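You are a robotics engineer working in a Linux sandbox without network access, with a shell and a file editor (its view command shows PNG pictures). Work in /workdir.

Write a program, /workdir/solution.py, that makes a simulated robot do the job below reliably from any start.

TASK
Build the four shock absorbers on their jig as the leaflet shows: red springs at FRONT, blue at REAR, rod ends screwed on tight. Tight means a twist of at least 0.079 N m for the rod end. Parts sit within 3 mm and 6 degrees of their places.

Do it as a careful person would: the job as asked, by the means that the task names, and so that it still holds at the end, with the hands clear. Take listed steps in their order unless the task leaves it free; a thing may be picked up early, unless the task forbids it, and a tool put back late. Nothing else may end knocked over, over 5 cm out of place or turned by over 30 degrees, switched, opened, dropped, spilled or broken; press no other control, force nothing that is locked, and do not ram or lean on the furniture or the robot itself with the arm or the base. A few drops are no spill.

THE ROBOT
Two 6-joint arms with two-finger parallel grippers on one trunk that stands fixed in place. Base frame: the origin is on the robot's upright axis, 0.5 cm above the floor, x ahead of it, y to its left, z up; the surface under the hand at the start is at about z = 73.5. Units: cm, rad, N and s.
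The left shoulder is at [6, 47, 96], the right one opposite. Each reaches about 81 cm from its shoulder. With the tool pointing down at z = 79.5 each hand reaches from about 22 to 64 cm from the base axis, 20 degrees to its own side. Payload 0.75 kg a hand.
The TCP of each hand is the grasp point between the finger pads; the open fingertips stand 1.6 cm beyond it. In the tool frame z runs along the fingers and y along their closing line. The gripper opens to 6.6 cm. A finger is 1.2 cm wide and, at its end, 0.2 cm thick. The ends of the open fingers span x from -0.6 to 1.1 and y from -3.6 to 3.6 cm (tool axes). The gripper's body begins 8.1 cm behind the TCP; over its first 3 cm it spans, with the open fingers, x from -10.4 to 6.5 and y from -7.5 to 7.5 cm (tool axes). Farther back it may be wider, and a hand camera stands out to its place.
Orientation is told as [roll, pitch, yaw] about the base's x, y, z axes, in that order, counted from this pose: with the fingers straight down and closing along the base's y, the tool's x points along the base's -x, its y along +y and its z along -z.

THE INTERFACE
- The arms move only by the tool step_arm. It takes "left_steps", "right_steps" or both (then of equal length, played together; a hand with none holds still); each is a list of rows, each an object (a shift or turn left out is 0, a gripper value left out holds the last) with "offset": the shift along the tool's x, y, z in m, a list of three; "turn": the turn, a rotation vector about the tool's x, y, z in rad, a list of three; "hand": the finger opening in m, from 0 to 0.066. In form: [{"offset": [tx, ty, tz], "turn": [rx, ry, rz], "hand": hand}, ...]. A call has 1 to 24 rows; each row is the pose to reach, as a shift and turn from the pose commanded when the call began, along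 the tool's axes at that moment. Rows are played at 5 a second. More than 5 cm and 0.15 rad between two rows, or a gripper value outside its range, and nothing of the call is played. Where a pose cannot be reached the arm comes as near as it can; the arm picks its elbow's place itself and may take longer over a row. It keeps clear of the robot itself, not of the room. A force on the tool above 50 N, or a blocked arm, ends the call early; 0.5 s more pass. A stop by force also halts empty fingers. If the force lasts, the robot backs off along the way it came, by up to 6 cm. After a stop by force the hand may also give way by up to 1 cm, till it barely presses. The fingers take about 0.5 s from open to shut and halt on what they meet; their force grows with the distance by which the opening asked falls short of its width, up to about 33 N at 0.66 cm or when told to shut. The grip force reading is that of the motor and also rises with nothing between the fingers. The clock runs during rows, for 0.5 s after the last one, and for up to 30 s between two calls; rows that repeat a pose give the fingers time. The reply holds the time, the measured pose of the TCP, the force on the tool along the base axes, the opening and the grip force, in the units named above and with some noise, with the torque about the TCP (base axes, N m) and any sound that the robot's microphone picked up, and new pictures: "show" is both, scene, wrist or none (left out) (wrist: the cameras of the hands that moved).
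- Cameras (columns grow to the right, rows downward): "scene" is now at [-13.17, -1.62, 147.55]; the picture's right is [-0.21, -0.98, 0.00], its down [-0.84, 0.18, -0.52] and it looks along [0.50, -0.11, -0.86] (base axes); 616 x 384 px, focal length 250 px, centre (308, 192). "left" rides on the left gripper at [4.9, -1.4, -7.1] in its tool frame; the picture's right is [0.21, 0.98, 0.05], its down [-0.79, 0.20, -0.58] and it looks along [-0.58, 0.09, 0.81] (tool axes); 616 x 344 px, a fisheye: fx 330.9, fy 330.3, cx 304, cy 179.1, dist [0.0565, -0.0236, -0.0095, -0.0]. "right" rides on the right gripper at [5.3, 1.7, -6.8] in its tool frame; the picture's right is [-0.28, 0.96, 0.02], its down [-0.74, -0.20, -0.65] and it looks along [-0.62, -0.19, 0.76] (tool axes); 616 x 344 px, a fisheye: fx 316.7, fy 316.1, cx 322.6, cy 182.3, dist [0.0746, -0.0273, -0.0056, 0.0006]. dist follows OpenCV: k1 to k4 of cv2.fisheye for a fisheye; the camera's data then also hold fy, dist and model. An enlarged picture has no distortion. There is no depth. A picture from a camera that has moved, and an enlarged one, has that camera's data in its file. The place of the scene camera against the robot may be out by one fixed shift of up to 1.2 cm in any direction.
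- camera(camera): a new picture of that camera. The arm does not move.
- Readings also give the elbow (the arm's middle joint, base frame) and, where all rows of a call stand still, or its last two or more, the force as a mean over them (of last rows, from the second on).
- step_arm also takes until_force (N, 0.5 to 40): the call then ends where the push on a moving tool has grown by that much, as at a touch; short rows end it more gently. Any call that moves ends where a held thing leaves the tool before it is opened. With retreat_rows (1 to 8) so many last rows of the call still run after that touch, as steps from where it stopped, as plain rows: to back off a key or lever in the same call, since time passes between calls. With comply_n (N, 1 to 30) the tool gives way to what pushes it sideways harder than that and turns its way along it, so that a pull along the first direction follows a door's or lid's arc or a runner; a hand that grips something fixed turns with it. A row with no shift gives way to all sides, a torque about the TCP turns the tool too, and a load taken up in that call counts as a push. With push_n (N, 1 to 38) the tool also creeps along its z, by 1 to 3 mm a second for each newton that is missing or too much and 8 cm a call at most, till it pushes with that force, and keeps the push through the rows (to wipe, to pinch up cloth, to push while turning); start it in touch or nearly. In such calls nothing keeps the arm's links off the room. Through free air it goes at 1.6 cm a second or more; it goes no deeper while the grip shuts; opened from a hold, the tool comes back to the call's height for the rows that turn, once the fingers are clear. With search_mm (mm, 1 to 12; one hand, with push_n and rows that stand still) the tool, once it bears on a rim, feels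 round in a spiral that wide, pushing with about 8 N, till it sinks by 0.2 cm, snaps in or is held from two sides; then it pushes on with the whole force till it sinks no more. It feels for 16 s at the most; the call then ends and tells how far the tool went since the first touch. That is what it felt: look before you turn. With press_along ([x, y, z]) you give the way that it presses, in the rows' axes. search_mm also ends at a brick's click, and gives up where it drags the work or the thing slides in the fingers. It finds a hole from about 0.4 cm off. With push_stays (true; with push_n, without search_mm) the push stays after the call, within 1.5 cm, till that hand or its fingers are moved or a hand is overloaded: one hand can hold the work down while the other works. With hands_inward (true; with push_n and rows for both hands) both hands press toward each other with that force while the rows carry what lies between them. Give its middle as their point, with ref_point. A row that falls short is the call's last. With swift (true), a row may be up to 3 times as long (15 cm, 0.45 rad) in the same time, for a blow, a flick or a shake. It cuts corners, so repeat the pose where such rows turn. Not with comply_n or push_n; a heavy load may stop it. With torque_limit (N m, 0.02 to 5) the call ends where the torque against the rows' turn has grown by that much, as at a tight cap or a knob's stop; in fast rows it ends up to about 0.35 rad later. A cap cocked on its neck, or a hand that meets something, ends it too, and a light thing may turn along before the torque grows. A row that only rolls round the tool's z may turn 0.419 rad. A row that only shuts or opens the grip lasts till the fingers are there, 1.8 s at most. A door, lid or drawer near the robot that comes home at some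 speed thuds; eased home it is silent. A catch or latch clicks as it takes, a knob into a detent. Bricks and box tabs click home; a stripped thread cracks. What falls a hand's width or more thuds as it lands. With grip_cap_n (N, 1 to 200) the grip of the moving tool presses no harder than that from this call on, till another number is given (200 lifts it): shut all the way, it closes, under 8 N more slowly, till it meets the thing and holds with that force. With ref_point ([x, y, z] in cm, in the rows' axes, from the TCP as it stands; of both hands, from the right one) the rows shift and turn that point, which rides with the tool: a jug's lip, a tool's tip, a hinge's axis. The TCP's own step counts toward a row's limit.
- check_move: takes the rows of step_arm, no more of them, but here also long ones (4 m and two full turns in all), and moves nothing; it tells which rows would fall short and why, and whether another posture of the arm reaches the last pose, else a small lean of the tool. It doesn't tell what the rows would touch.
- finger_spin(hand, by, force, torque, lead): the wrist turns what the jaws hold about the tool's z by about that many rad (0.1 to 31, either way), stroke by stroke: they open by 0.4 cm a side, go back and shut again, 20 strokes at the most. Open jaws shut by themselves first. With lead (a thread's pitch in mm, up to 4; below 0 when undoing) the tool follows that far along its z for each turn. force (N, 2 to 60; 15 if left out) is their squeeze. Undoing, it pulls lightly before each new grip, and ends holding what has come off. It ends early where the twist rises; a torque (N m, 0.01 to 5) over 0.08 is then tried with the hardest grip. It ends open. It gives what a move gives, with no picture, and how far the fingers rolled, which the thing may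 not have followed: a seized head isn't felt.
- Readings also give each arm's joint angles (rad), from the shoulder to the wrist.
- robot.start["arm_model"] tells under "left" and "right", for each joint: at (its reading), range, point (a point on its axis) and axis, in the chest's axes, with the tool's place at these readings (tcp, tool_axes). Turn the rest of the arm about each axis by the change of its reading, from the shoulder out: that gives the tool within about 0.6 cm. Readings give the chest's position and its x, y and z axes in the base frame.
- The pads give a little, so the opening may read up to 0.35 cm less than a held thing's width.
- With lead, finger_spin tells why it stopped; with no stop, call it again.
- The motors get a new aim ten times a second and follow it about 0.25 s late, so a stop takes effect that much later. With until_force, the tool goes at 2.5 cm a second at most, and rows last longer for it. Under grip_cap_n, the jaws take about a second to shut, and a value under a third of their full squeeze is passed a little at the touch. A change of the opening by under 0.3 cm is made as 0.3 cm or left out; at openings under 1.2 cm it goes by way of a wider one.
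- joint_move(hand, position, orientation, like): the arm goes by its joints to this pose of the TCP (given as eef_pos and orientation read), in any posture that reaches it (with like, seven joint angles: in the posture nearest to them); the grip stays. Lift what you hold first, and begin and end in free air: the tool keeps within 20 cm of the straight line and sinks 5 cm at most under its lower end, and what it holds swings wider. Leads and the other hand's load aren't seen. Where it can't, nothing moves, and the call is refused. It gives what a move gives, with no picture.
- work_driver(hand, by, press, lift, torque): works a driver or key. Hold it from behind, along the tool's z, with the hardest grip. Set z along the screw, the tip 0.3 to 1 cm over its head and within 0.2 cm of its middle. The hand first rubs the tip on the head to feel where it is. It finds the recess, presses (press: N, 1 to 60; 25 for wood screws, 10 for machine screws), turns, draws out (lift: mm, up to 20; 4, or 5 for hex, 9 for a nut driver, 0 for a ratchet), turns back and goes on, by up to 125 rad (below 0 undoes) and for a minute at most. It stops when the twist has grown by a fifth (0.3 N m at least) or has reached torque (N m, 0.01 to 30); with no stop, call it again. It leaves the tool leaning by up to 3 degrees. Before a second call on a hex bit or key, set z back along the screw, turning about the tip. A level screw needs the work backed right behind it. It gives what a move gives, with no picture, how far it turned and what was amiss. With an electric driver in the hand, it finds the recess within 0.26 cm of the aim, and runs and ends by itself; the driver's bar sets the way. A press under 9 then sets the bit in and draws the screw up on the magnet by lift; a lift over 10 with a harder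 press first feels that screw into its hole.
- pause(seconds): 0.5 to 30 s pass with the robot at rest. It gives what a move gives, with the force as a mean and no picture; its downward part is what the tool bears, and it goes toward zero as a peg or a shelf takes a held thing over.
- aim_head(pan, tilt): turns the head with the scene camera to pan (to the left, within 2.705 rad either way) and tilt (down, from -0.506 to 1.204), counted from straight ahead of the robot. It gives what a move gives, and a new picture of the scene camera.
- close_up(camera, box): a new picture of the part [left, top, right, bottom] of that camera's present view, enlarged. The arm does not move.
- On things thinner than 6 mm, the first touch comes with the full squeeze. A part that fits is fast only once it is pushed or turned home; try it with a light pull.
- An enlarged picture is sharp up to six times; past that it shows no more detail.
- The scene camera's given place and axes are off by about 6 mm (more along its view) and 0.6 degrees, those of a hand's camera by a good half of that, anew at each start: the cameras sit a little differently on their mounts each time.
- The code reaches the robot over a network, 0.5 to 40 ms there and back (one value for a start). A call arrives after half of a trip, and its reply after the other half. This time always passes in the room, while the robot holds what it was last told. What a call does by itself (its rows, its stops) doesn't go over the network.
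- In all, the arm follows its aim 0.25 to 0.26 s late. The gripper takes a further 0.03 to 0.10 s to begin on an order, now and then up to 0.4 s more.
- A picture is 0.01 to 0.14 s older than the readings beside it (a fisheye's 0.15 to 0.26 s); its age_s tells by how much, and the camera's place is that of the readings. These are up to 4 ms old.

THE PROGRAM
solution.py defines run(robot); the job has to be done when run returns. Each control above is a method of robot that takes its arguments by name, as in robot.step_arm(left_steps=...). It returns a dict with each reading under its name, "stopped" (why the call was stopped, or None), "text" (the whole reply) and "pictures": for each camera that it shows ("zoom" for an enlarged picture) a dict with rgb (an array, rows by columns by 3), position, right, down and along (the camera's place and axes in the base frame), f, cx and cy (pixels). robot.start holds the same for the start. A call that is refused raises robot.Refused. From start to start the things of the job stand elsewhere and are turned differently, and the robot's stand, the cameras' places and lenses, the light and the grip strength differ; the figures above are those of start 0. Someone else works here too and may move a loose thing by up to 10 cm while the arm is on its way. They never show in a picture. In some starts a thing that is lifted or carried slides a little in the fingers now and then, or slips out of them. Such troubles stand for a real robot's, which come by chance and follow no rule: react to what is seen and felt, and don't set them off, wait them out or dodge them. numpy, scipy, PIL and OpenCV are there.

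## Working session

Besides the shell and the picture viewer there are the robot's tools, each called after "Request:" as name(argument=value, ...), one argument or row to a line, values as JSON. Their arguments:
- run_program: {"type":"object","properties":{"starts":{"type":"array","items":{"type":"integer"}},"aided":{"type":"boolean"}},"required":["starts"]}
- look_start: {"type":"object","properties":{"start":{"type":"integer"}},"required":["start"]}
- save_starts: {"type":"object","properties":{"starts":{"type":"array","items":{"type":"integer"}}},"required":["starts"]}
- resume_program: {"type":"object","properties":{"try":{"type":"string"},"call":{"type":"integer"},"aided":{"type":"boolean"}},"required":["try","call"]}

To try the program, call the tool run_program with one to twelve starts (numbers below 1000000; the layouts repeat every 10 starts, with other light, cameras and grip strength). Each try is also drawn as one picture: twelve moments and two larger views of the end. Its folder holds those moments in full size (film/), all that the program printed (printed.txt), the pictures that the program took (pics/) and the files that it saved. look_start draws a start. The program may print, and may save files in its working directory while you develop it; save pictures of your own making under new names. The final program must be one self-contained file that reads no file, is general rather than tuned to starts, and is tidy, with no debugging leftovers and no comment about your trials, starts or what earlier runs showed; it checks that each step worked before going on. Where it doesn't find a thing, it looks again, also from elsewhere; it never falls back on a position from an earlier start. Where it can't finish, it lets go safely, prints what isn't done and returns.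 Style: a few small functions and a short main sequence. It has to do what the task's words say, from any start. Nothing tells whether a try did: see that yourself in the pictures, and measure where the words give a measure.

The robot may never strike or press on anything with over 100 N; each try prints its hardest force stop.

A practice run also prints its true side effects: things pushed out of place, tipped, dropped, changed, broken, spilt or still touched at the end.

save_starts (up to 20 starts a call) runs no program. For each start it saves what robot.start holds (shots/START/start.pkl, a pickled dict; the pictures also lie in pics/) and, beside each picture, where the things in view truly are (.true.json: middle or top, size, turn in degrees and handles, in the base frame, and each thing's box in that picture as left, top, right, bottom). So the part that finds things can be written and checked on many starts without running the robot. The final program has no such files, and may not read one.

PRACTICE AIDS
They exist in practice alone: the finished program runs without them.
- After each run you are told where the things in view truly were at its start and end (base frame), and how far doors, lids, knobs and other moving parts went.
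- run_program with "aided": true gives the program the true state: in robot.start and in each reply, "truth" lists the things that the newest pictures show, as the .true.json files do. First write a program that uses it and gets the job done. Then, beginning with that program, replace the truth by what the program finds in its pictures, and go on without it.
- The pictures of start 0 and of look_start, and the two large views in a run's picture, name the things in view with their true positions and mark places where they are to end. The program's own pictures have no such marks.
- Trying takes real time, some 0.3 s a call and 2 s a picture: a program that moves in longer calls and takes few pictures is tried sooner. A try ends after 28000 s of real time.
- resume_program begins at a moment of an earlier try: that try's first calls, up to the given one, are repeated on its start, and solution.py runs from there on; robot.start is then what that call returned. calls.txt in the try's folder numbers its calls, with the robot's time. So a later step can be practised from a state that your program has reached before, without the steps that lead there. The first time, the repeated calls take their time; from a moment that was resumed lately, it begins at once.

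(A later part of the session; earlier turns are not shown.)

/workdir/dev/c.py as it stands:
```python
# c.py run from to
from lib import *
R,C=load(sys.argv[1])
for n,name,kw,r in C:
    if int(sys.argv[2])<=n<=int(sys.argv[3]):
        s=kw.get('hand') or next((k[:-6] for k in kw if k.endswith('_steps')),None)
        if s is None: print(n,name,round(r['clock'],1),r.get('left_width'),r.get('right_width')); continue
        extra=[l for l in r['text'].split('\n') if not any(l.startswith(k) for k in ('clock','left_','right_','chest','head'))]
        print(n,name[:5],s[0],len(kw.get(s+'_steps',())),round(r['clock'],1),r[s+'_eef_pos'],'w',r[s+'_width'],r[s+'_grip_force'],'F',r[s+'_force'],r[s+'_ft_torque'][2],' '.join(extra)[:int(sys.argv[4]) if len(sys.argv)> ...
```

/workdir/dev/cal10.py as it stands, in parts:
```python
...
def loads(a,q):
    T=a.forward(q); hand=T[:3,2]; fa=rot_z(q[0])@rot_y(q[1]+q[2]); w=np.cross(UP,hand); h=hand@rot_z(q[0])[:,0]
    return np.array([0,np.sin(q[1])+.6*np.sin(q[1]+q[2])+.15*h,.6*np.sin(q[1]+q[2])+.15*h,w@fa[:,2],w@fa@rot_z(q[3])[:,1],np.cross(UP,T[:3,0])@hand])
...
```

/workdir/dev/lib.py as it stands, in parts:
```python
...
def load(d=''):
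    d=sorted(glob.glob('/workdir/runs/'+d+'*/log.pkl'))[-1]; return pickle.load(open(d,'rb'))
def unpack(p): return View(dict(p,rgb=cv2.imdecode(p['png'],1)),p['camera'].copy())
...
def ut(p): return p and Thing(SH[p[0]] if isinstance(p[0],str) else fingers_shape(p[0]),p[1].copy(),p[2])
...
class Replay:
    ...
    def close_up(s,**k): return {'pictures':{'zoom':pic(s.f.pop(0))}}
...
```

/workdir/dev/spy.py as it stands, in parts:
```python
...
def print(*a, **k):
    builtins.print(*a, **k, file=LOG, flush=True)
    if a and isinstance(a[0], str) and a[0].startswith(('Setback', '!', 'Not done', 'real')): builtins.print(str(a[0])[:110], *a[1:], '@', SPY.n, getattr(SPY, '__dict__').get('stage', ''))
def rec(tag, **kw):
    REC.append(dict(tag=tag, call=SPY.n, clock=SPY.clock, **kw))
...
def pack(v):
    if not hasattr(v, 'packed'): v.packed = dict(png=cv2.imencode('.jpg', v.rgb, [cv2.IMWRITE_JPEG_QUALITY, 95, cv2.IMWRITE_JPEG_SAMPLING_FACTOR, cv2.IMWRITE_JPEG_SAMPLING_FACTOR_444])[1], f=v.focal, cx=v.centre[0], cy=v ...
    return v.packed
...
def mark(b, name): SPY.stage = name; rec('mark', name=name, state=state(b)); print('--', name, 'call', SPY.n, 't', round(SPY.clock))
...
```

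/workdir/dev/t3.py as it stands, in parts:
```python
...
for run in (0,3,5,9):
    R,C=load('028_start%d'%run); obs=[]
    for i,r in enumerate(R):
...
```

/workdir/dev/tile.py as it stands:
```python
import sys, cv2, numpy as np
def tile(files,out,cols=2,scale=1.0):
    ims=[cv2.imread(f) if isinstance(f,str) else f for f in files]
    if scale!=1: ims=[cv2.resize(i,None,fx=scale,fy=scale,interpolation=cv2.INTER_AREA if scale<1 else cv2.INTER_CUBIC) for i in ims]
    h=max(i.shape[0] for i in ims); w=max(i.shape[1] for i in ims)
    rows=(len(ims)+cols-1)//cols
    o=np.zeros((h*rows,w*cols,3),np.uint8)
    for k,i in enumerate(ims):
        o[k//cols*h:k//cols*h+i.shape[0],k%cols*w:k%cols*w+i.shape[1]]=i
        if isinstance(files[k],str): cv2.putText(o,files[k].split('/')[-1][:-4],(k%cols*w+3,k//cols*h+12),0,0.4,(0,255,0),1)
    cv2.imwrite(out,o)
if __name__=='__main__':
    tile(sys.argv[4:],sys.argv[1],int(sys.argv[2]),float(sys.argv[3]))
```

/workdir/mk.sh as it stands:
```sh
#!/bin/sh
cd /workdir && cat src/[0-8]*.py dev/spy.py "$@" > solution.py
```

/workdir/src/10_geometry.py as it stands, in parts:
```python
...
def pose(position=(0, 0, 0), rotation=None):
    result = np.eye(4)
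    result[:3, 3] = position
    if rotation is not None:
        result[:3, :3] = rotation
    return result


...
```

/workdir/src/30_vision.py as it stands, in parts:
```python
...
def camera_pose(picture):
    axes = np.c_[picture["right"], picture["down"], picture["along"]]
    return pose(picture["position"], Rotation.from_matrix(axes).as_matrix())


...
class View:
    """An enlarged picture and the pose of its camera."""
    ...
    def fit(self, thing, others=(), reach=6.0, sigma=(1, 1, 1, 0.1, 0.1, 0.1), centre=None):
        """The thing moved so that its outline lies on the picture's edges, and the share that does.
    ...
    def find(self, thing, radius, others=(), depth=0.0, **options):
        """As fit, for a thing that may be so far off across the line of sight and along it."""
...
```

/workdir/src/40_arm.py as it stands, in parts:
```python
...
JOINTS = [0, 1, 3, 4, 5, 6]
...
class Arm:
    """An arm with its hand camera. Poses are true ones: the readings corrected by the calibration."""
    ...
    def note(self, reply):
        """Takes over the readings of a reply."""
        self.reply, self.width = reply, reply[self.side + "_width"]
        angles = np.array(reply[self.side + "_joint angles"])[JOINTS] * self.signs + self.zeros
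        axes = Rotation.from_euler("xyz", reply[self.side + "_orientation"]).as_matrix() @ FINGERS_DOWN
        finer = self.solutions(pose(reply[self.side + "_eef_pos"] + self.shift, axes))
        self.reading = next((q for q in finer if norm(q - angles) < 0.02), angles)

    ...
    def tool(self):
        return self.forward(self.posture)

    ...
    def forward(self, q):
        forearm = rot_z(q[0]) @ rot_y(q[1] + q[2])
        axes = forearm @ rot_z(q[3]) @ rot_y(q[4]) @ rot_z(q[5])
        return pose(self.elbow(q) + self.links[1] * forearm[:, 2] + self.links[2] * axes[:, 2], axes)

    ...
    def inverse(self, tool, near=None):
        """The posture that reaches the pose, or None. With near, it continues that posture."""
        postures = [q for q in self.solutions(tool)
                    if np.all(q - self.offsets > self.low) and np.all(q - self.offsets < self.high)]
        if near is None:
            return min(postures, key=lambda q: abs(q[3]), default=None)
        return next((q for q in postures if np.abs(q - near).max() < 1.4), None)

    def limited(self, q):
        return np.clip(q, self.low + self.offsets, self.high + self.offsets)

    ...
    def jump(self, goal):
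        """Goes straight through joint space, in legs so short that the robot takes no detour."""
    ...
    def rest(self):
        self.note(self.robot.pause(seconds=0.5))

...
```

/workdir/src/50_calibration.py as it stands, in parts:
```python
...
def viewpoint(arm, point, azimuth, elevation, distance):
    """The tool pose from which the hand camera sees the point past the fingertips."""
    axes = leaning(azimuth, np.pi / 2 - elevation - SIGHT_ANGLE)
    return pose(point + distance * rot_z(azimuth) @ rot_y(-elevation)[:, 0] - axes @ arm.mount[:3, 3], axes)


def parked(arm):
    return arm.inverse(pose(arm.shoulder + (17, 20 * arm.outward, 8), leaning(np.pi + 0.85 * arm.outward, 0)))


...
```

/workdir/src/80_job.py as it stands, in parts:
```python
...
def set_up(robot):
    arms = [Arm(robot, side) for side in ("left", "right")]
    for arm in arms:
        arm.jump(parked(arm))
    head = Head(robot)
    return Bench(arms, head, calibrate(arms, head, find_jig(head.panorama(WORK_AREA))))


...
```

View /workdir/dev/b.png

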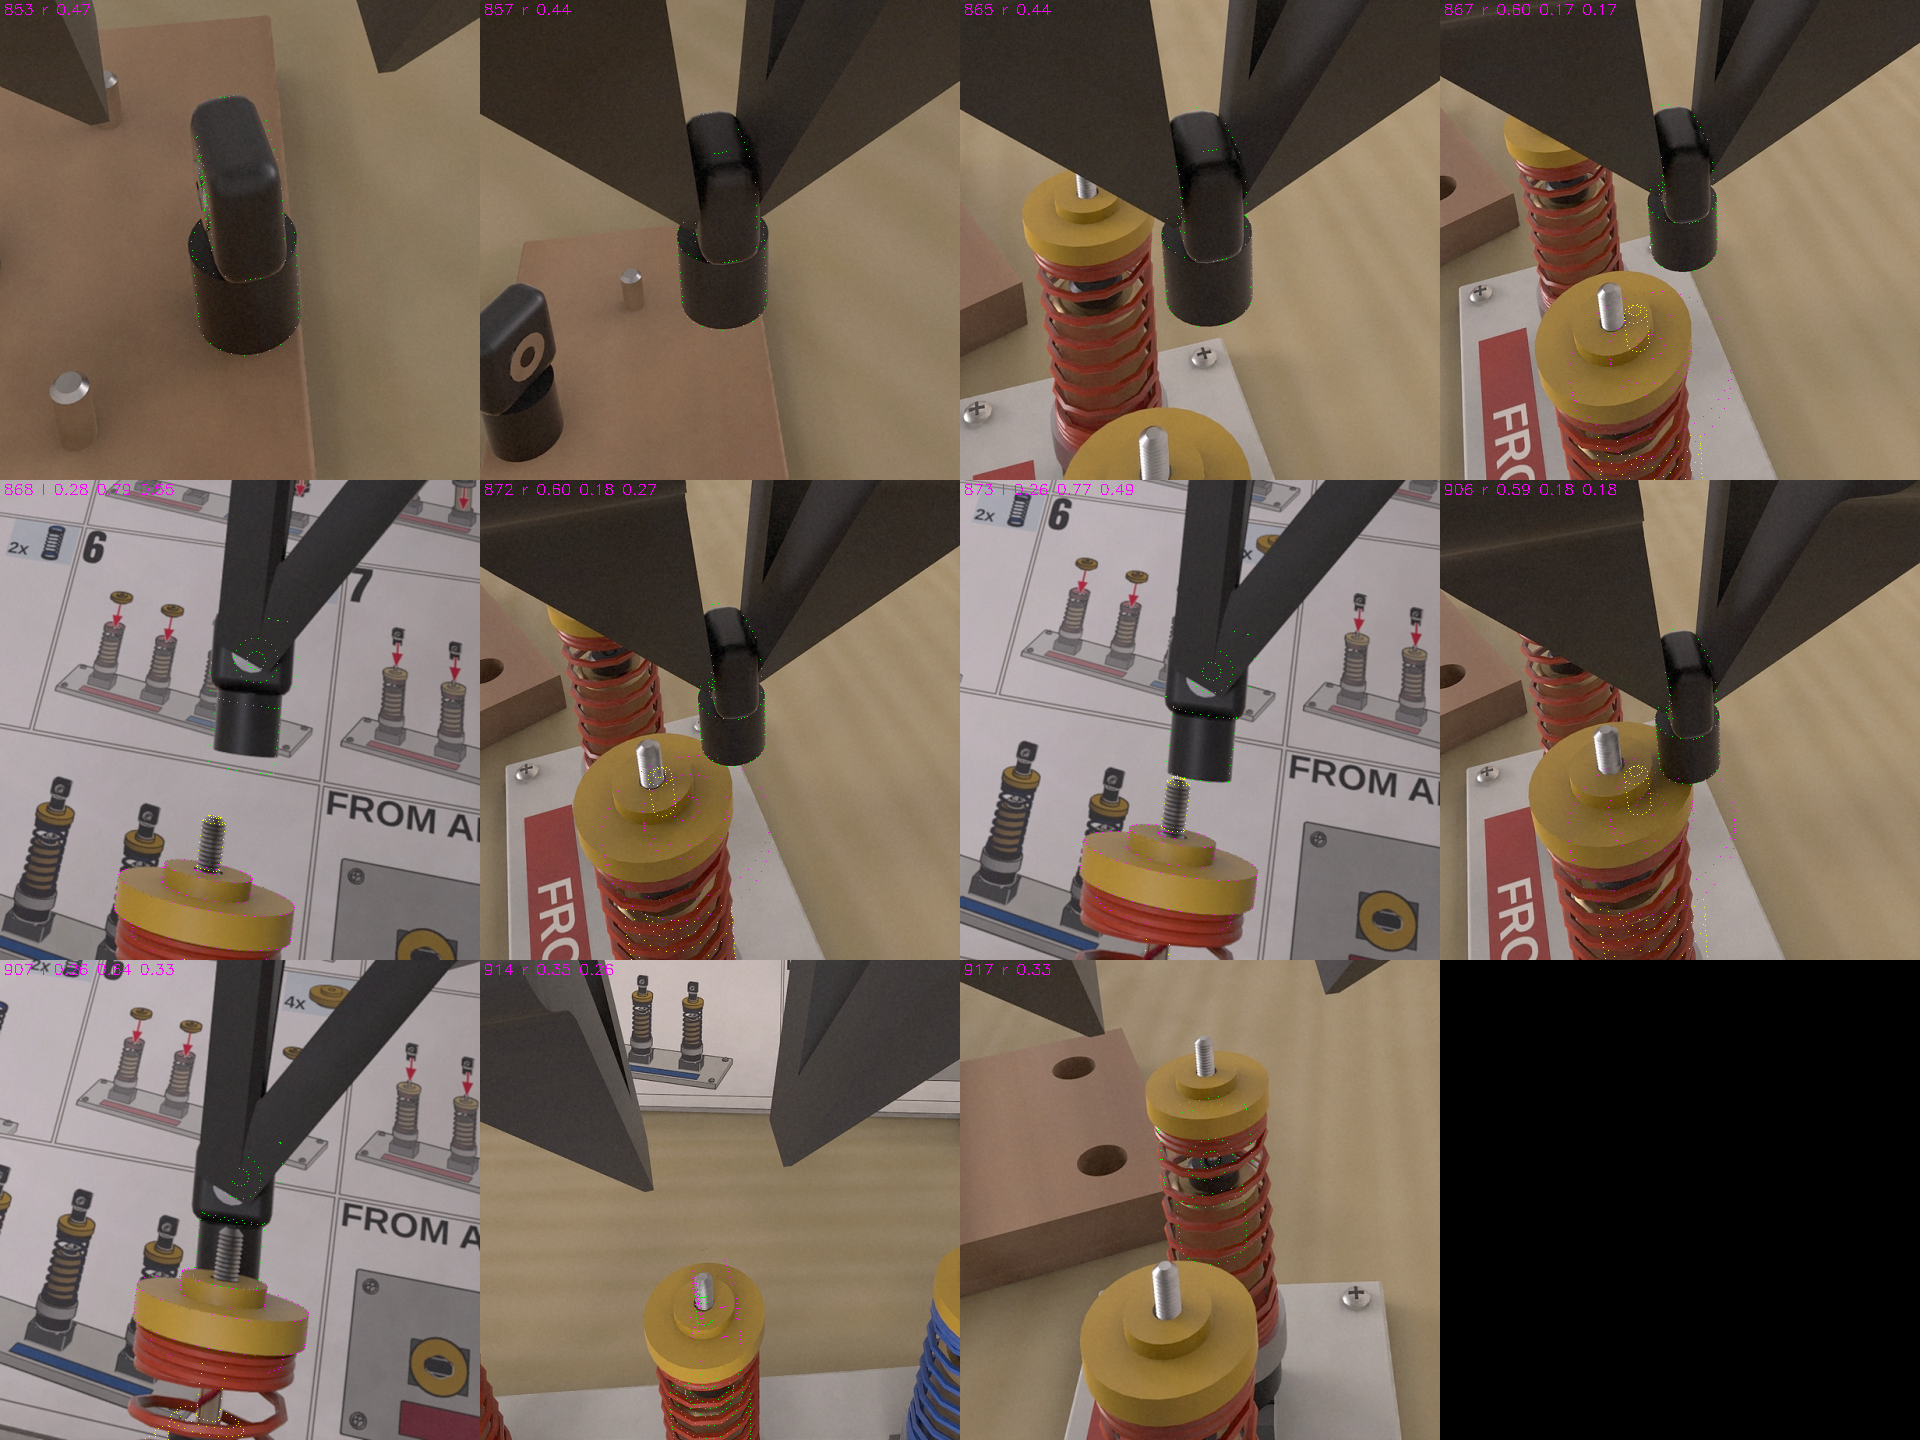

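View /workdir/dev/a.png

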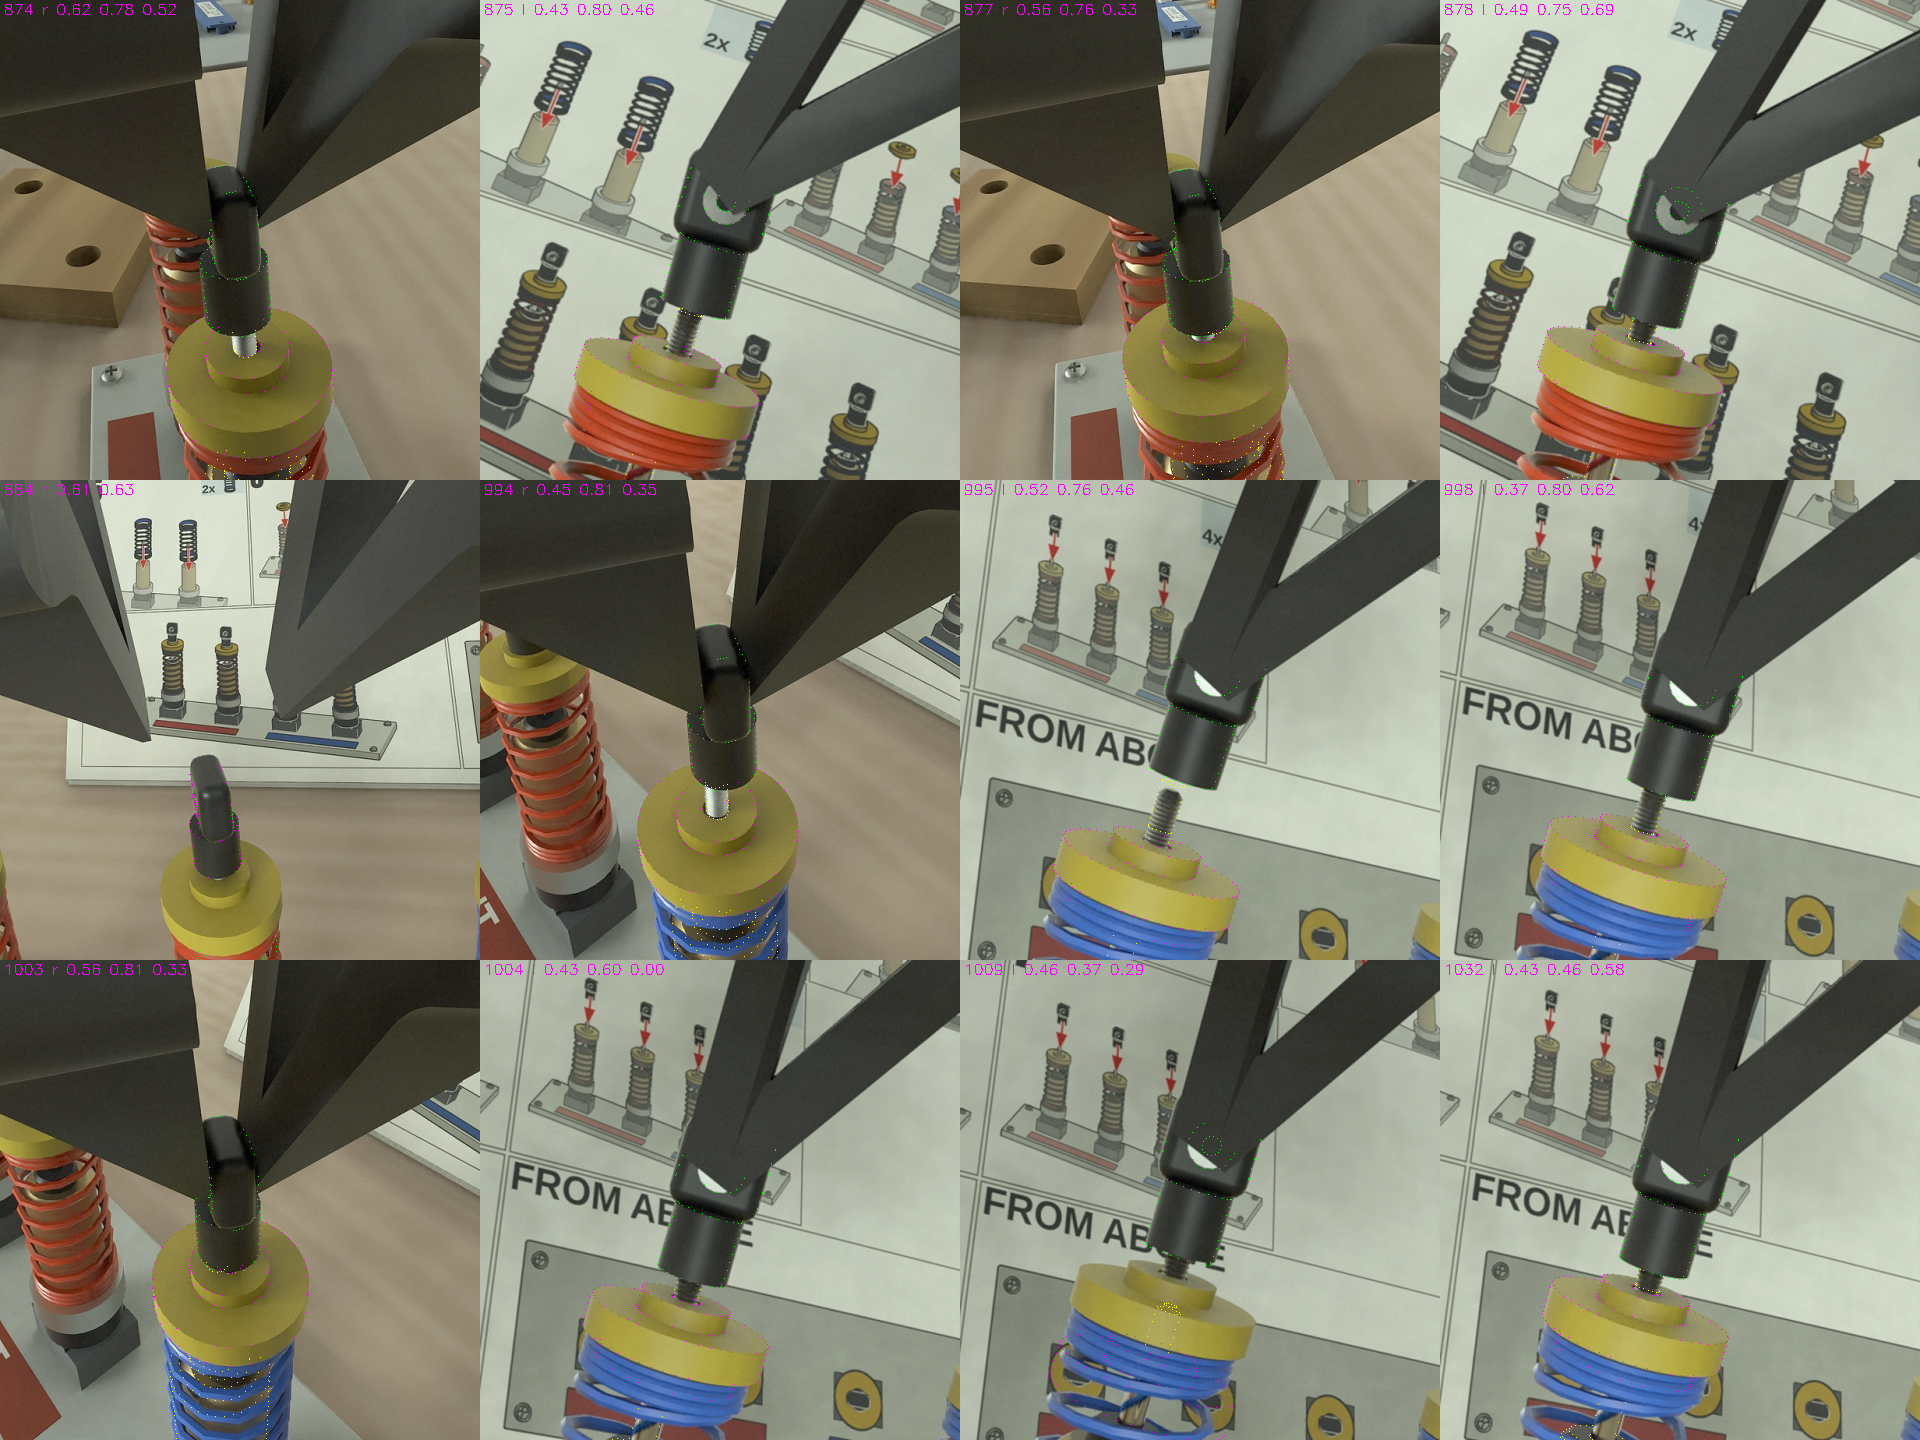

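```bash
cd /workdir/dev; cat > t2.py <<'E'
from lib import *
for run in (5,9):
    R,C=load('028_start%d'%run); n=9; print('run',run)
    for i,r in enumerate(R):
        if r['tag']=='mark' and r['name'].startswith('ready'):
            n=0; name=r['name'][6:]; S=pickle.loads(r['state'])
            if name=='damper 1':
                for a in S['arms']: print(a['side'],a['offsets'],a['shift'])
        if r['tag']=='find' and n==0 and r['radius']==.6 and R[i-1]['radius']==.3:
            n=1; v=unpack(r['view']); t=ut(r['thing']); f,s=v.find(t,1.8,[ut(x) for x in r['others']],.5,sigma=[.5]*3+[.002]*3,centre=r['o']['centre'])
            c=[c for c in C if c[0]<r['call']][-1][3]
            print('%-14s'%name,r['cam'][0],r['call'],(f.pose-t.pose)[:3,3].round(1),'%.2f/%.2f'%(s,r['share']),np.array(c[r['cam']+'_joint angles'])[JOINTS].round(1))
E
timeout 500 python3 t2.py
```

```text
run 5
left [-0.004 -0.001  0.002  0.058  0.004 -0.041] [ 0.075 -0.02  -0.133]
right [ 0.007  0.001  0.001  0.044 -0.076  0.006] [-0.075  0.02   0.133]
damper 1       r 106 [-0.1  0.5 -0.2] 0.55/0.52 [ 0.6  1.   0.8  0.6  1.2 -1.4]
damper 2       r 149 [ 1.9  2.2 -0.1] 0.16/0.35 [ 0.6  0.6  1.7  1.1  0.3 -1.4]
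damper 0       l 189 [ 0.  -0.1 -0.1] 0.23/0.23 [ 0.6  0.8  1.1  0.4  0.9 -1. ]
damper 3       r 228 [0.9 0.2 1.8] 0.23/0.00 [ 0.7  0.5  1.8 -1.5  0.4  1.7]
collar 1       r 298 [-0.   0.2  0. ] 0.65/0.66 [ 0.9  1.   0.7 -0.4  1.3  1. ]
collar 2       r 330 [0.2 0.2 0. ] 0.64/0.64 [ 0.8  0.8  1.  -0.5  1.2  1.3]
collar 0       r 367 [ 0.6  0.2 -0.4] 0.62/0.61 [ 1.   1.   0.7 -0.7  1.   1. ]
collar 3       r 399 [ 0.1  0.2 -0.1] 0.60/0.60 [ 0.6  0.5  1.6  0.1  0.7 -0.3]
red spring 1   l 481 [ 1.1 -2.6  0.1] 0.19/0.29 [ 0.8  0.9  0.7  0.2  1.1 -0.4]
red spring 0   l 589 [ 2.1 -0.1 -0.2] 0.28/0.18 [ 0.7  0.7  1.1  0.1  0.9 -0.1]
blue spring 2  l 622 [ 1.1 -1.5  1.7] 0.30/0.00 [ 1.   1.   0.6 -0.3  0.9  0.5]
blue spring 3  r 662 [0.7 2.4 0.8] 0.33/0.00 [ 0.5  0.3  1.8  0.6  0.5 -1.1]
cup 1          r 714 [ 0.1  0.1 -0. ] 0.71/0.71 [ 0.8  0.8  0.9 -0.2  1.   0.4]
cup 2          r 741 [-0.1  0.2 -0. ] 0.66/0.66 [ 0.7  0.6  1.3  0.2  0.9 -0.5]
cup 0          r 772 [-0.   0.2 -0. ] 0.74/0.75 [ 0.9  1.   0.7 -0.3  1.   0.5]
cup 3          r 804 [ 0.2  0.1 -0. ] 0.72/0.72 [ 0.7  0.5  1.5 -0.5  0.9  1. ]
rod end 1      r 867 [-1.2  0.8  0.2] 0.74/0.17 [ 0.7  1.   0.5  0.2  1.4 -0.8]
run 9
left [ 0.016 -0.009  0.007 -0.088  0.017 -0.003] [ 0.368  0.162 -0.027]
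right [-0.    -0.001 -0.003 -0.03   0.045 -0.05 ] [-0.368 -0.162  0.027]
damper 1       r 134 [ 0.2 -0.6  2. ] 0.30/0.79 [ 0.8  0.9  1.5 -0.5 -0.6  0.4]
damper 2       l 176 [-0.1 -0.1  0.1] 0.68/0.69 [ 0.8  1.   0.9  0.3  0.8 -0.7]
damper 0       l 216 [ 0.1 -0.  -0. ] 0.78/0.78 [ 0.8  0.7  1.3 -0.5  0.9  1.1]
damper 3       r 279 [ 0.1 -0.2  0.1] 0.62/0.62 [ 0.7  0.7  1.9  0.4 -0.6 -0.1]
collar 1       l 336 [ 0. -0.  0.] 0.68/0.68 [ 0.9  0.8  1.  -0.4  1.   0.7]
collar 2       r 371 [ 0.1 -0.   0.1] 0.64/0.64 [ 0.9  0.8  1.  -0.4  1.   1.1]
collar 0       l 414 [-0.  -0.1 -0. ] 0.67/0.67 [ 0.7  0.5  1.6  0.2  0.5 -0.5]
collar 3       r 450 [ 0.  -0.   0.1] 0.64/0.64 [ 0.7  0.5  1.5  0.1  0.6 -0.1]
red spring 1   l 506 [-0.1 -0.  -0. ] 0.61/0.62 [ 0.9  0.7  1.  -0.2  0.9  0.4]
red spring 0   l 536 [-0.1 -1.4  1.8] 0.22/0.60 [ 0.6  0.5  1.7  0.8  0.4 -1.2]
blue spring 2  l 570 [ 0.7 -0.2 -1. ] 0.46/0.49 [ 1.   1.   0.7 -0.5  1.1  0.8]
blue spring 3  r 645 [0.5 1.4 1.4] 0.21/0.42 [ 0.7  0.5  1.4 -0.1  0.7  0.4]
cup 1          l 703 [ 0.1 -0.1 -0.3] 0.39/0.72 [ 0.8  0.7  1.1 -0.1  0.8 -0. ]
cup 2          r 740 [ 0.1 -0.1  0.1] 0.74/0.74 [0.8 0.7 1.2 0.  0.8 0.1]
cup 0          r 775 [ 0.1 -0.1  0.1] 0.81/0.82 [ 0.9  1.   0.7 -0.2  0.6  0.3]
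cup 3          r 806 [ 0.  -0.1  0.1] 0.73/0.73 [ 0.6  0.5  1.4  0.3  0.7 -0.5]
rod end 1      r 869 [ 0.1  0.  -0.1] 0.76/0.77 [ 0.7  1.   0.7  0.5  1.  -0.9]
rod end 2      r 989 [-0.  -0.   0.1] 0.80/0.81 [ 0.7  0.7  1.1  0.2  0.8 -0.3]
```

```bash
cd /workdir/dev; head -1 ../runs/028_start5/log.txt; python3 c.py 028_start5 855 872 0 | cut -c1-120; cat > t2.py <<'E'
from lib import *
R,C=load('028_start5')
S=pickle.loads([r for r in R if r['tag']=='mark' and r['name']=='ready rod end 1'][0]['state']); cup=ut(S['stacks'][1][3]); print(cup.middle)
done=set()
for r in R:
    if r['tag']=='find' and 865<=r['call']<=1007 and r['cam']!='scene' and r['call'] not in done:
        done.add(r['call']); v=unpack(r['view']); f,s=v.find(cup,2,[],1,sigma=[1]*3+[.002]*3); c=[c for c in C if c[0]<r['call']][-1][3]
        f2,s2=v.fit(f,[],3,[1]*3+[.1]*3)
        if r['call']<880 or r['call']>905: print(r['call'],r['cam'][0],(f.middle-cup.middle).round(2),round(s,2),np.degrees(f2.pose[:2,2]).round(1),np.array(c[r['cam']+'_joint angles'])[JOINTS].round(2))
E
timeout 500 python3 t2.py
```

```text
jig [50.47 -4.96 74.16] 0.994 [6, 6] 1.86
855 step_ r 2 896.1 [43.16, -37.35, 78.32] w 0.59 33.3 F [3.7, 2.4, 4.6] -0.02 
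856 step_ r 6 897.8 [43.29, -37.25, 81.49] w 0.57 32.7 F [-0.5, 0.2, -6.3] 0.09 
858 joint r 0 899.1 [42.7, -37.65, 86.86] w 0.57 32.4 F [0.3, 0.4, -5.5] 0.1 
859 joint r 0 902.6 [46.38, -6.22, 103.66] w 0.57 33.4 F [-17.1, -14.1, -8.8] -0.12 
860 joint r 0 903.6 [50.32, -3.19, 90.21] w 0.57 32.7 F [3.2, 3.1, 3.7] 0.01 
861 joint l 0 905.7 [44.49, 49.78, 106.15] w 6.59 0.0 F [-9.5, 1.9, -3.4] 0.17 
862 joint l 0 907.7 [36.3, 5.27, 111.72] w 6.59 0.0 F [-3.5, 10.8, -2.2] 0.09 
863 joint l 0 908.9 [36.34, 0.9, 88.16] w 6.59 0.1 F [-2.0, 7.5, 3.0] 0.22 
864 pause 910.0 6.59 0.57
866 step_ r 5 911.6 [50.41, -2.99, 88.48] w 0.57 33.0 F [-19.1, -16.0, -2.3] -0.04 
869 step_ r 4 913.7 [50.41, -3.13, 86.64] w 0.57 33.4 F [10.4, 7.6, 7.5] 0.01 
870 step_ r 4 915.0 [50.42, -2.89, 87.66] w 0.57 33.1 F [-2.9, -1.9, -5.8] -0.04 
871 step_ r 3 916.2 [50.6, -3.0, 87.38] w 0.57 33.3 F [-4.0, -4.1, 1.5] 0.06 
[50.551 -1.48  83.381]
865 r [0.64 2.29 2.04] 0.23 [-0.5 -2.5] [ 0.7   0.94  0.63  0.24  1.35 -0.84]
867 r [-1.21  0.79  0.15] 0.74 [0.4 0. ] [ 0.72  1.02  0.52  0.21  1.41 -0.77]
868 l [ 0.09 -0.02  0.08] 0.8 [-0.1  0.1] [ 1.27  0.64  1.54 -1.21  0.98  1.94]
872 r [-1.13  0.74  0.05] 0.7 [0.4 0.1] [ 0.71  1.02  0.54  0.22  1.38 -0.78]
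873 l [ 0.08 -0.02  0.05] 0.74 [-0.1  0.1] [ 1.27  0.64  1.54 -1.21  0.98  1.94]
875 r [-1.39  0.86  0.13] 0.75 [0.4 0.2] [ 0.72  1.05  0.48  0.21  1.42 -0.76]
876 l [ 0.12 -0.03  0.05] 0.75 [-0.1  0.1] [ 1.27  0.64  1.54 -1.21  0.98  1.94]
878 r [-1.49  0.91  0.16] 0.72 [ 0.4 -0. ] [ 0.72  1.06  0.47  0.21  1.42 -0.77]
879 l [ 0.11 -0.03  0.05] 0.73 [-0.1  0.1] [ 1.27  0.64  1.54 -1.21  0.98  1.94]
906 r [-1.16  0.74  0.13] 0.59 [1.7 0.8] [ 0.72  1.05  0.52  0.21  1.38 -0.78]
907 l [0.25 0.   0.07] 0.63 [1.1 0.6] [ 1.27  0.64  1.54 -1.21  0.98  1.94]
914 r [ 0.03  0.28 -0.02] 0.84 [0.2 0.1] [ 0.87  0.91  0.69 -0.3   1.35  0.75]
917 r [-0.72  0.58  0.1 ] 0.77 [0.3 0.2] [ 0.56  0.91  0.68  0.54  1.45 -1.32]
919 r [-0.36  1.38  1.9 ] 0.27 [-1.5 -0.5] [ 0.6   1.02  0.54  0.52  1.46 -1.28]
940 r [-0.8   0.6   0.16] 0.74 [ 0.4 -0. ] [ 0.57  0.92  0.67  0.54  1.45 -1.32]
942 r [-1.46  0.86  0.21] 0.69 [0.2 0. ] [ 0.59  1.02  0.53  0.53  1.5  -1.31]
963 r [-0.8   0.6   0.13] 0.74 [0.4 0.1] [ 0.56  0.92  0.67  0.54  1.44 -1.32]
984 r [-0.81  0.59  0.14] 0.75 [0.4 0.1] [ 0.56  0.92  0.66  0.53  1.44 -1.32]
986 r [ 0.14  3.9  -0.01] 0.26 [-0.4 -1.5] [ 0.61  0.92  0.75  0.52  1.3  -1.22]
1007 r [-0.76  0.59  0.14] 0.74 [0.4 0. ] [ 0.56  0.92  0.67  0.53  1.45 -1.32]
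```

```bash
cd /workdir/dev; cat >> lib.py <<'E'
def arms_of(R,name=None):
    S=pickle.loads([r for r in R if r['tag']=='mark' and name in (None,r['name'])][0]['state']); A={}
    for d in S['arms']:
        a=Arm.__new__(Arm); vars(a).update(d); a.load=ut(a.load); A[a.side]=a
    return A,S
E
cat > t2.py <<'E'
from lib import *
R,C=load('028_start5'); A,S=arms_of(R); a=A['right']
for n,name,kw,r in C:
    if n in (105,297,366,713,771,855,860,866,871,874,877,905,913,916,939,941):
        a.note(r); ang=np.array(r['right_joint angles']); q=ang[JOINTS]*a.signs+a.zeros
        print(n,ang,(a.forward(q)[:3,3]-a.shift-r['right_eef_pos']).round(2),(a.tool[:3,3]-r['right_eef_pos']).round(2),r['right_elbow'],r.get('chest position'))
print(r['text'])
E
timeout 500 python3 t2.py
```

```text
105 [ 0.616  0.993  0.     0.813  0.581  1.199 -1.358] [ 0.05 -0.02 -0.  ] [0.72 1.47 0.66] [29.21, -30.6, 107.4] [-0.0, 0.0, 96.02]
297 [ 0.895  0.976  0.     0.667 -0.421  1.323  1.   ] [ 0.06 -0.06 -0.05] [-0.21  2.03  0.02] [23.61, -24.99, 107.9] [-0.0, 0.0, 96.02]
366 [ 1.002  0.998  0.     0.726 -0.677  1.007  1.028] [-0.    0.03  0.13] [-0.67  1.96  0.09] [21.29, -23.0, 107.22] [-0.0, 0.0, 96.02]
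713 [ 0.834  0.822  0.     0.948 -0.218  1.028  0.407] [-0.05  0.03  0.05] [-0.11  1.91  0.47] [23.5, -27.69, 112.1] [-0.0, 0.0, 96.02]
771 [ 0.927  0.995  0.     0.672 -0.349  1.011  0.545] [-0.03  0.04  0.06] [-0.41  1.92  0.51] [23.09, -24.3, 107.27] [-0.0, 0.0, 96.02]
855 [ 0.415  0.672  0.     1.632 -0.328  1.271  2.662] [0.02 0.01 0.02] [ 0.55  1.6  -0.7 ] [27.41, -37.59, 115.79] [-0.0, 0.0, 96.02]
860 [ 0.705  0.937  0.     0.627  0.243  1.353 -0.84 ] [-0.03  0.04  0.08] [0.27 1.8  0.66] [27.1, -29.09, 108.9] [-0.0, 0.0, 96.02]
866 [ 0.716  1.018  0.     0.522  0.209  1.414 -0.771] [-0.05  0.01 -0.05] [0.22 1.85 0.59] [27.61, -28.21, 106.69] [-0.0, 0.0, 96.02]
871 [ 0.712  1.025  0.     0.543  0.215  1.384 -0.777] [-0.02  0.    0.04] [0.24 1.84 0.59] [27.8, -28.21, 106.49] [-0.0, 0.0, 96.02]
874 [ 0.717  1.051  0.     0.485  0.209  1.421 -0.764] [-0.   -0.01 -0.03] [0.22 1.86 0.59] [27.89, -28.01, 105.72] [-0.0, 0.0, 96.02]
877 [ 0.717  1.061  0.     0.468  0.211  1.424 -0.768] [ 0.04 -0.04 -0.01] [0.21 1.85 0.59] [27.89, -27.9, 105.41] [-0.0, 0.0, 96.02]
905 [ 0.717  1.052  0.     0.524  0.213  1.379 -0.777] [0.01 0.03 0.02] [0.24 1.84 0.58] [27.9, -28.0, 105.69] [-0.0, 0.0, 96.02]
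913 [ 0.873  0.908  0.     0.688 -0.295  1.347  0.754] [ 0.02 -0.03 -0.04] [-0.14  2.02  0.18] [23.51, -26.09, 109.81] [-0.0, 0.0, 96.02]
916 [ 0.564  0.906  0.     0.682  0.538  1.447 -1.318] [-0.   -0.05 -0.03] [0.59 1.63 0.7 ] [28.99, -32.38, 109.79] [-0.0, 0.0, 96.02]
939 [ 0.567  0.92   0.     0.668  0.536  1.447 -1.316] [-0.03  0.01 -0.03] [0.59 1.63 0.7 ] [29.19, -32.31, 109.49] [-0.0, 0.0, 96.02]
941 [ 0.586  1.016  0.     0.529  0.531  1.499 -1.309] [-0.01 -0.01  0.01] [0.52 1.68 0.7 ] [29.91, -31.21, 106.7] [-0.0, 0.0, 96.02]
clock: 1006.5
left_eef_pos: [23.79, 66.44, 104.4]
left_orientation: [-0.058, -0.011, 0.817]
left_force: [5.9, 5.4, 3.3]
left_mean force: [6.56, 6.7, 2.41]
left_ft_torque: [0.11, -0.04, 0.02]
left_width: 6.59
left_grip_force: 0.0
left_joint angles: [-0.873, -0.319, 0.0, 1.957, 0.058, 1.497, -0.061]
left_elbow: [3.61, 44.08, 126.39]
right_eef_pos: [50.89, -6.6, 91.72]
right_orientation: [0.052, -0.538, 1.827]
right_force: [-16.5, -12.1, -1.6]
right_mean force: [-17.21, -11.6, -1.11]
right_ft_torque: [-0.23, 0.17, 0.14]
right_width: 2.27
right_grip_force: 0.1
right_joint angles: [0.565, 0.92, 0.0, 0.672, 0.531, 1.449, -1.316]
right_elbow: [29.2, -32.3, 109.5]
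chest position: [-0.0, 0.0, 96.02]
chest axes: [[1.0, 0.0, 0.0], [0.0, 1.0, 0.0], [0.0, 0.0, 1.0]]
head pan, tilt: [-0.099, 0.85]
```

```bash
cd /workdir; cat > dev/m6.py <<'E'
LIMIT=900
def main(robot):
    b=set_up(robot); mark(b,'cal'); rng=np.random.default_rng(1)
    for arm in b.arms[::-1]:
        Q=[]
        for i in range(20000):
            p=b.jig.middle+(0,rng.uniform(-7,7),0)
            q=arm.inverse(viewpoint(arm,p,np.pi-rng.uniform(-.6,2.4)*arm.outward,rng.uniform(.55,1.1),rng.uniform(22,32)))
            if q is None or abs(q[4])<.4 or arm.forward(q)[0,3]>56: continue
            if len(Q)<14 and q[2]>.5: continue
            Q.append((q,p))
            if len(Q)==26: break
        for q,p in sorted(Q,key=lambda x:x[0][5]):
            arm.jump(q); arm.rest()
            r=robot.close_up(camera=arm.side,box=[150,4,486,340])['pictures']['zoom']
            rec('pose',view=pack(View(r,arm.camera)),side=arm.side,q=arm.reading,given=camera_pose(r),reply={k:v for k,v in arm.reply.items() if k!='pictures'})
        arm.jump(arm.limited(arm.posture-[0,.3,0,0,0,0])); arm.jump(parked(arm))
E
./mk.sh dev/m6.py
```

```text
(no output)
```

Request:
run_program(
  starts=[5,3],
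)

```text
start 5: the program ran to its end; ended at 216 s after 226 calls; force stops 1, the hardest at 50 N; side effects: none; picture: runs/029_start5/film.png
truly, at the start (base frame, cm): damper middle [37.8, 18.1, 79.3], turned -91.0 degrees; preload collar middle [61.2, -32.0, 73.8], turned -27.0 degrees; red coil spring middle [52.8, 29.6, 76.3], turned -86.0 degrees; yellow spring cup middle [28.6, -37.2, 74.0], turned -180.0 degrees; damper middle [43.8, 20.0, 79.3], turned 12.0 degrees; preload collar middle [59.2, -22.4, 73.8], turned 172.0 degrees; red coil spring middle [60.0, 19.4, 76.3], turned -73.0 degrees; yellow spring cup middle [56.8, -45.5, 74.0], turned 34.0 degrees; damper middle [39.7, 12.0, 79.3], turned -165.0 degrees; preload collar middle [61.7, -13.2, 73.8], turned -34.0 degrees; blue coil spring middle [63.1, -4.6, 76.3], turned -110.0 degrees; yellow spring cup middle [33.2, -23.6, 74.0], turned 32.0 degrees; damper middle [45.8, 14.0, 79.3], turned -60.0 degrees; preload collar middle [25.7, -31.5, 73.8], turned 140.0 degrees; blue coil spring middle [51.5, 18.4, 76.3], turned -102.0 degrees; yellow spring cup middle [60.2, -36.7, 74.0], turned -134.0 degrees
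truly, at the end (base frame, cm): damper middle [37.8, 18.1, 79.3], turned -91.0 degrees; preload collar middle [61.2, -32.0, 73.8], turned -27.0 degrees; red coil spring middle [52.8, 29.6, 76.3], turned -86.0 degrees; yellow spring cup middle [28.6, -37.2, 74.0], turned -180.0 degrees; damper middle [43.8, 20.0, 79.3], turned 12.0 degrees; preload collar middle [59.2, -22.4, 73.8], turned 172.0 degrees; red coil spring middle [60.0, 19.4, 76.3], turned -73.0 degrees; yellow spring cup middle [56.8, -45.5, 74.0], turned 34.0 degrees; damper middle [39.7, 12.0, 79.3], turned -165.0 degrees; preload collar middle [61.7, -13.2, 73.8], turned -34.0 degrees; blue coil spring middle [63.1, -4.6, 76.3], turned -110.0 degrees; yellow spring cup middle [33.2, -23.6, 74.0], turned 32.0 degrees; damper middle [45.8, 14.0, 79.3], turned -60.0 degrees; preload collar middle [25.7, -31.5, 73.8], turned 140.0 degrees; blue coil spring middle [51.5, 18.4, 76.3], turned -102.0 degrees; yellow spring cup middle [60.2, -36.7, 74.0], turned -134.0 degrees
! ^^^^
  File "solution.py", line 537, in jump
    self.move_joints(q)
    ~~~~~~~~~~~~~~~~^^^
  File "solution.py", line 554, in move_joints
    self.finish(aim)
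    ~~~~~~~~~~~^^^^^
  File "solution.py", line 560, in finish
    raise Setback(f"the {self.side} arm was stopped: {self.reply['stopped']}")
<run_path>.Setback: the left arm was stopped: stopped (left hand): the force on the tool passed its limit at 50 N (the readings are from after the stop); the commanded pose is now the measured one
 @ 226 cal
real time 163 cpu 31 sim 216 @ 226 cal

start 3: the program ran to its end; ended at 215 s after 231 calls; force stops 0; side effects: none; picture: runs/029_start3/film.png
truly, at the start (base frame, cm): damper middle [35.1, 21.8, 79.7], turned 126.0 degrees; preload collar middle [36.0, -1.6, 74.5], turned -165.0 degrees; red coil spring middle [63.6, 25.4, 76.8], turned -84.0 degrees; yellow spring cup middle [42.9, -22.1, 74.6], turned 166.0 degrees; damper middle [41.1, 22.1, 79.7], turned -24.0 degrees; preload collar middle [59.7, -14.4, 74.5], turned -46.0 degrees; red coil spring middle [53.3, 10.3, 76.8], turned -111.0 degrees; yellow spring cup middle [43.5, -46.3, 74.6], turned -37.0 degrees; damper middle [35.5, 15.8, 79.7], turned 122.0 degrees; preload collar middle [31.1, -10.7, 74.5], turned -107.0 degrees; blue coil spring middle [61.9, 5.0, 76.8], turned 48.0 degrees; yellow spring cup middle [63.7, -23.1, 74.6], turned 131.0 degrees; damper middle [41.5, 16.1, 79.7], turned 158.0 degrees; preload collar middle [65.4, -11.2, 74.5], turned 126.0 degrees; blue coil spring middle [53.3, 19.6, 76.8], turned -92.0 degrees; yellow spring cup middle [40.4, -9.1, 74.6], turned -82.0 degrees
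truly, at the end (base frame, cm): damper middle [35.1, 21.8, 79.7], turned 126.0 degrees; preload collar middle [36.0, -1.6, 74.5], turned -165.0 degrees; red coil spring middle [63.6, 25.4, 76.8], turned -84.0 degrees; yellow spring cup middle [42.9, -22.1, 74.6], turned 166.0 degrees; damper middle [41.1, 22.1, 79.7], turned -24.0 degrees; preload collar middle [59.7, -14.4, 74.5], turned -46.0 degrees; red coil spring middle [53.3, 10.3, 76.8], turned -111.0 degrees; yellow spring cup middle [43.5, -46.3, 74.6], turned -37.0 degrees; damper middle [35.5, 15.8, 79.7], turned 122.0 degrees; preload collar middle [31.1, -10.7, 74.5], turned -107.0 degrees; blue coil spring middle [61.9, 5.0, 76.8], turned 48.0 degrees; yellow spring cup middle [63.7, -23.1, 74.6], turned 131.0 degrees; damper middle [41.5, 16.1, 79.7], turned 158.0 degrees; preload collar middle [65.4, -11.2, 74.5], turned 126.0 degrees; blue coil spring middle [53.3, 19.6, 76.8], turned -92.0 degrees; yellow spring cup middle [40.4, -9.1, 74.6], turned -82.0 degrees
real time 164 cpu 32 sim 215 @ 231 cal
```

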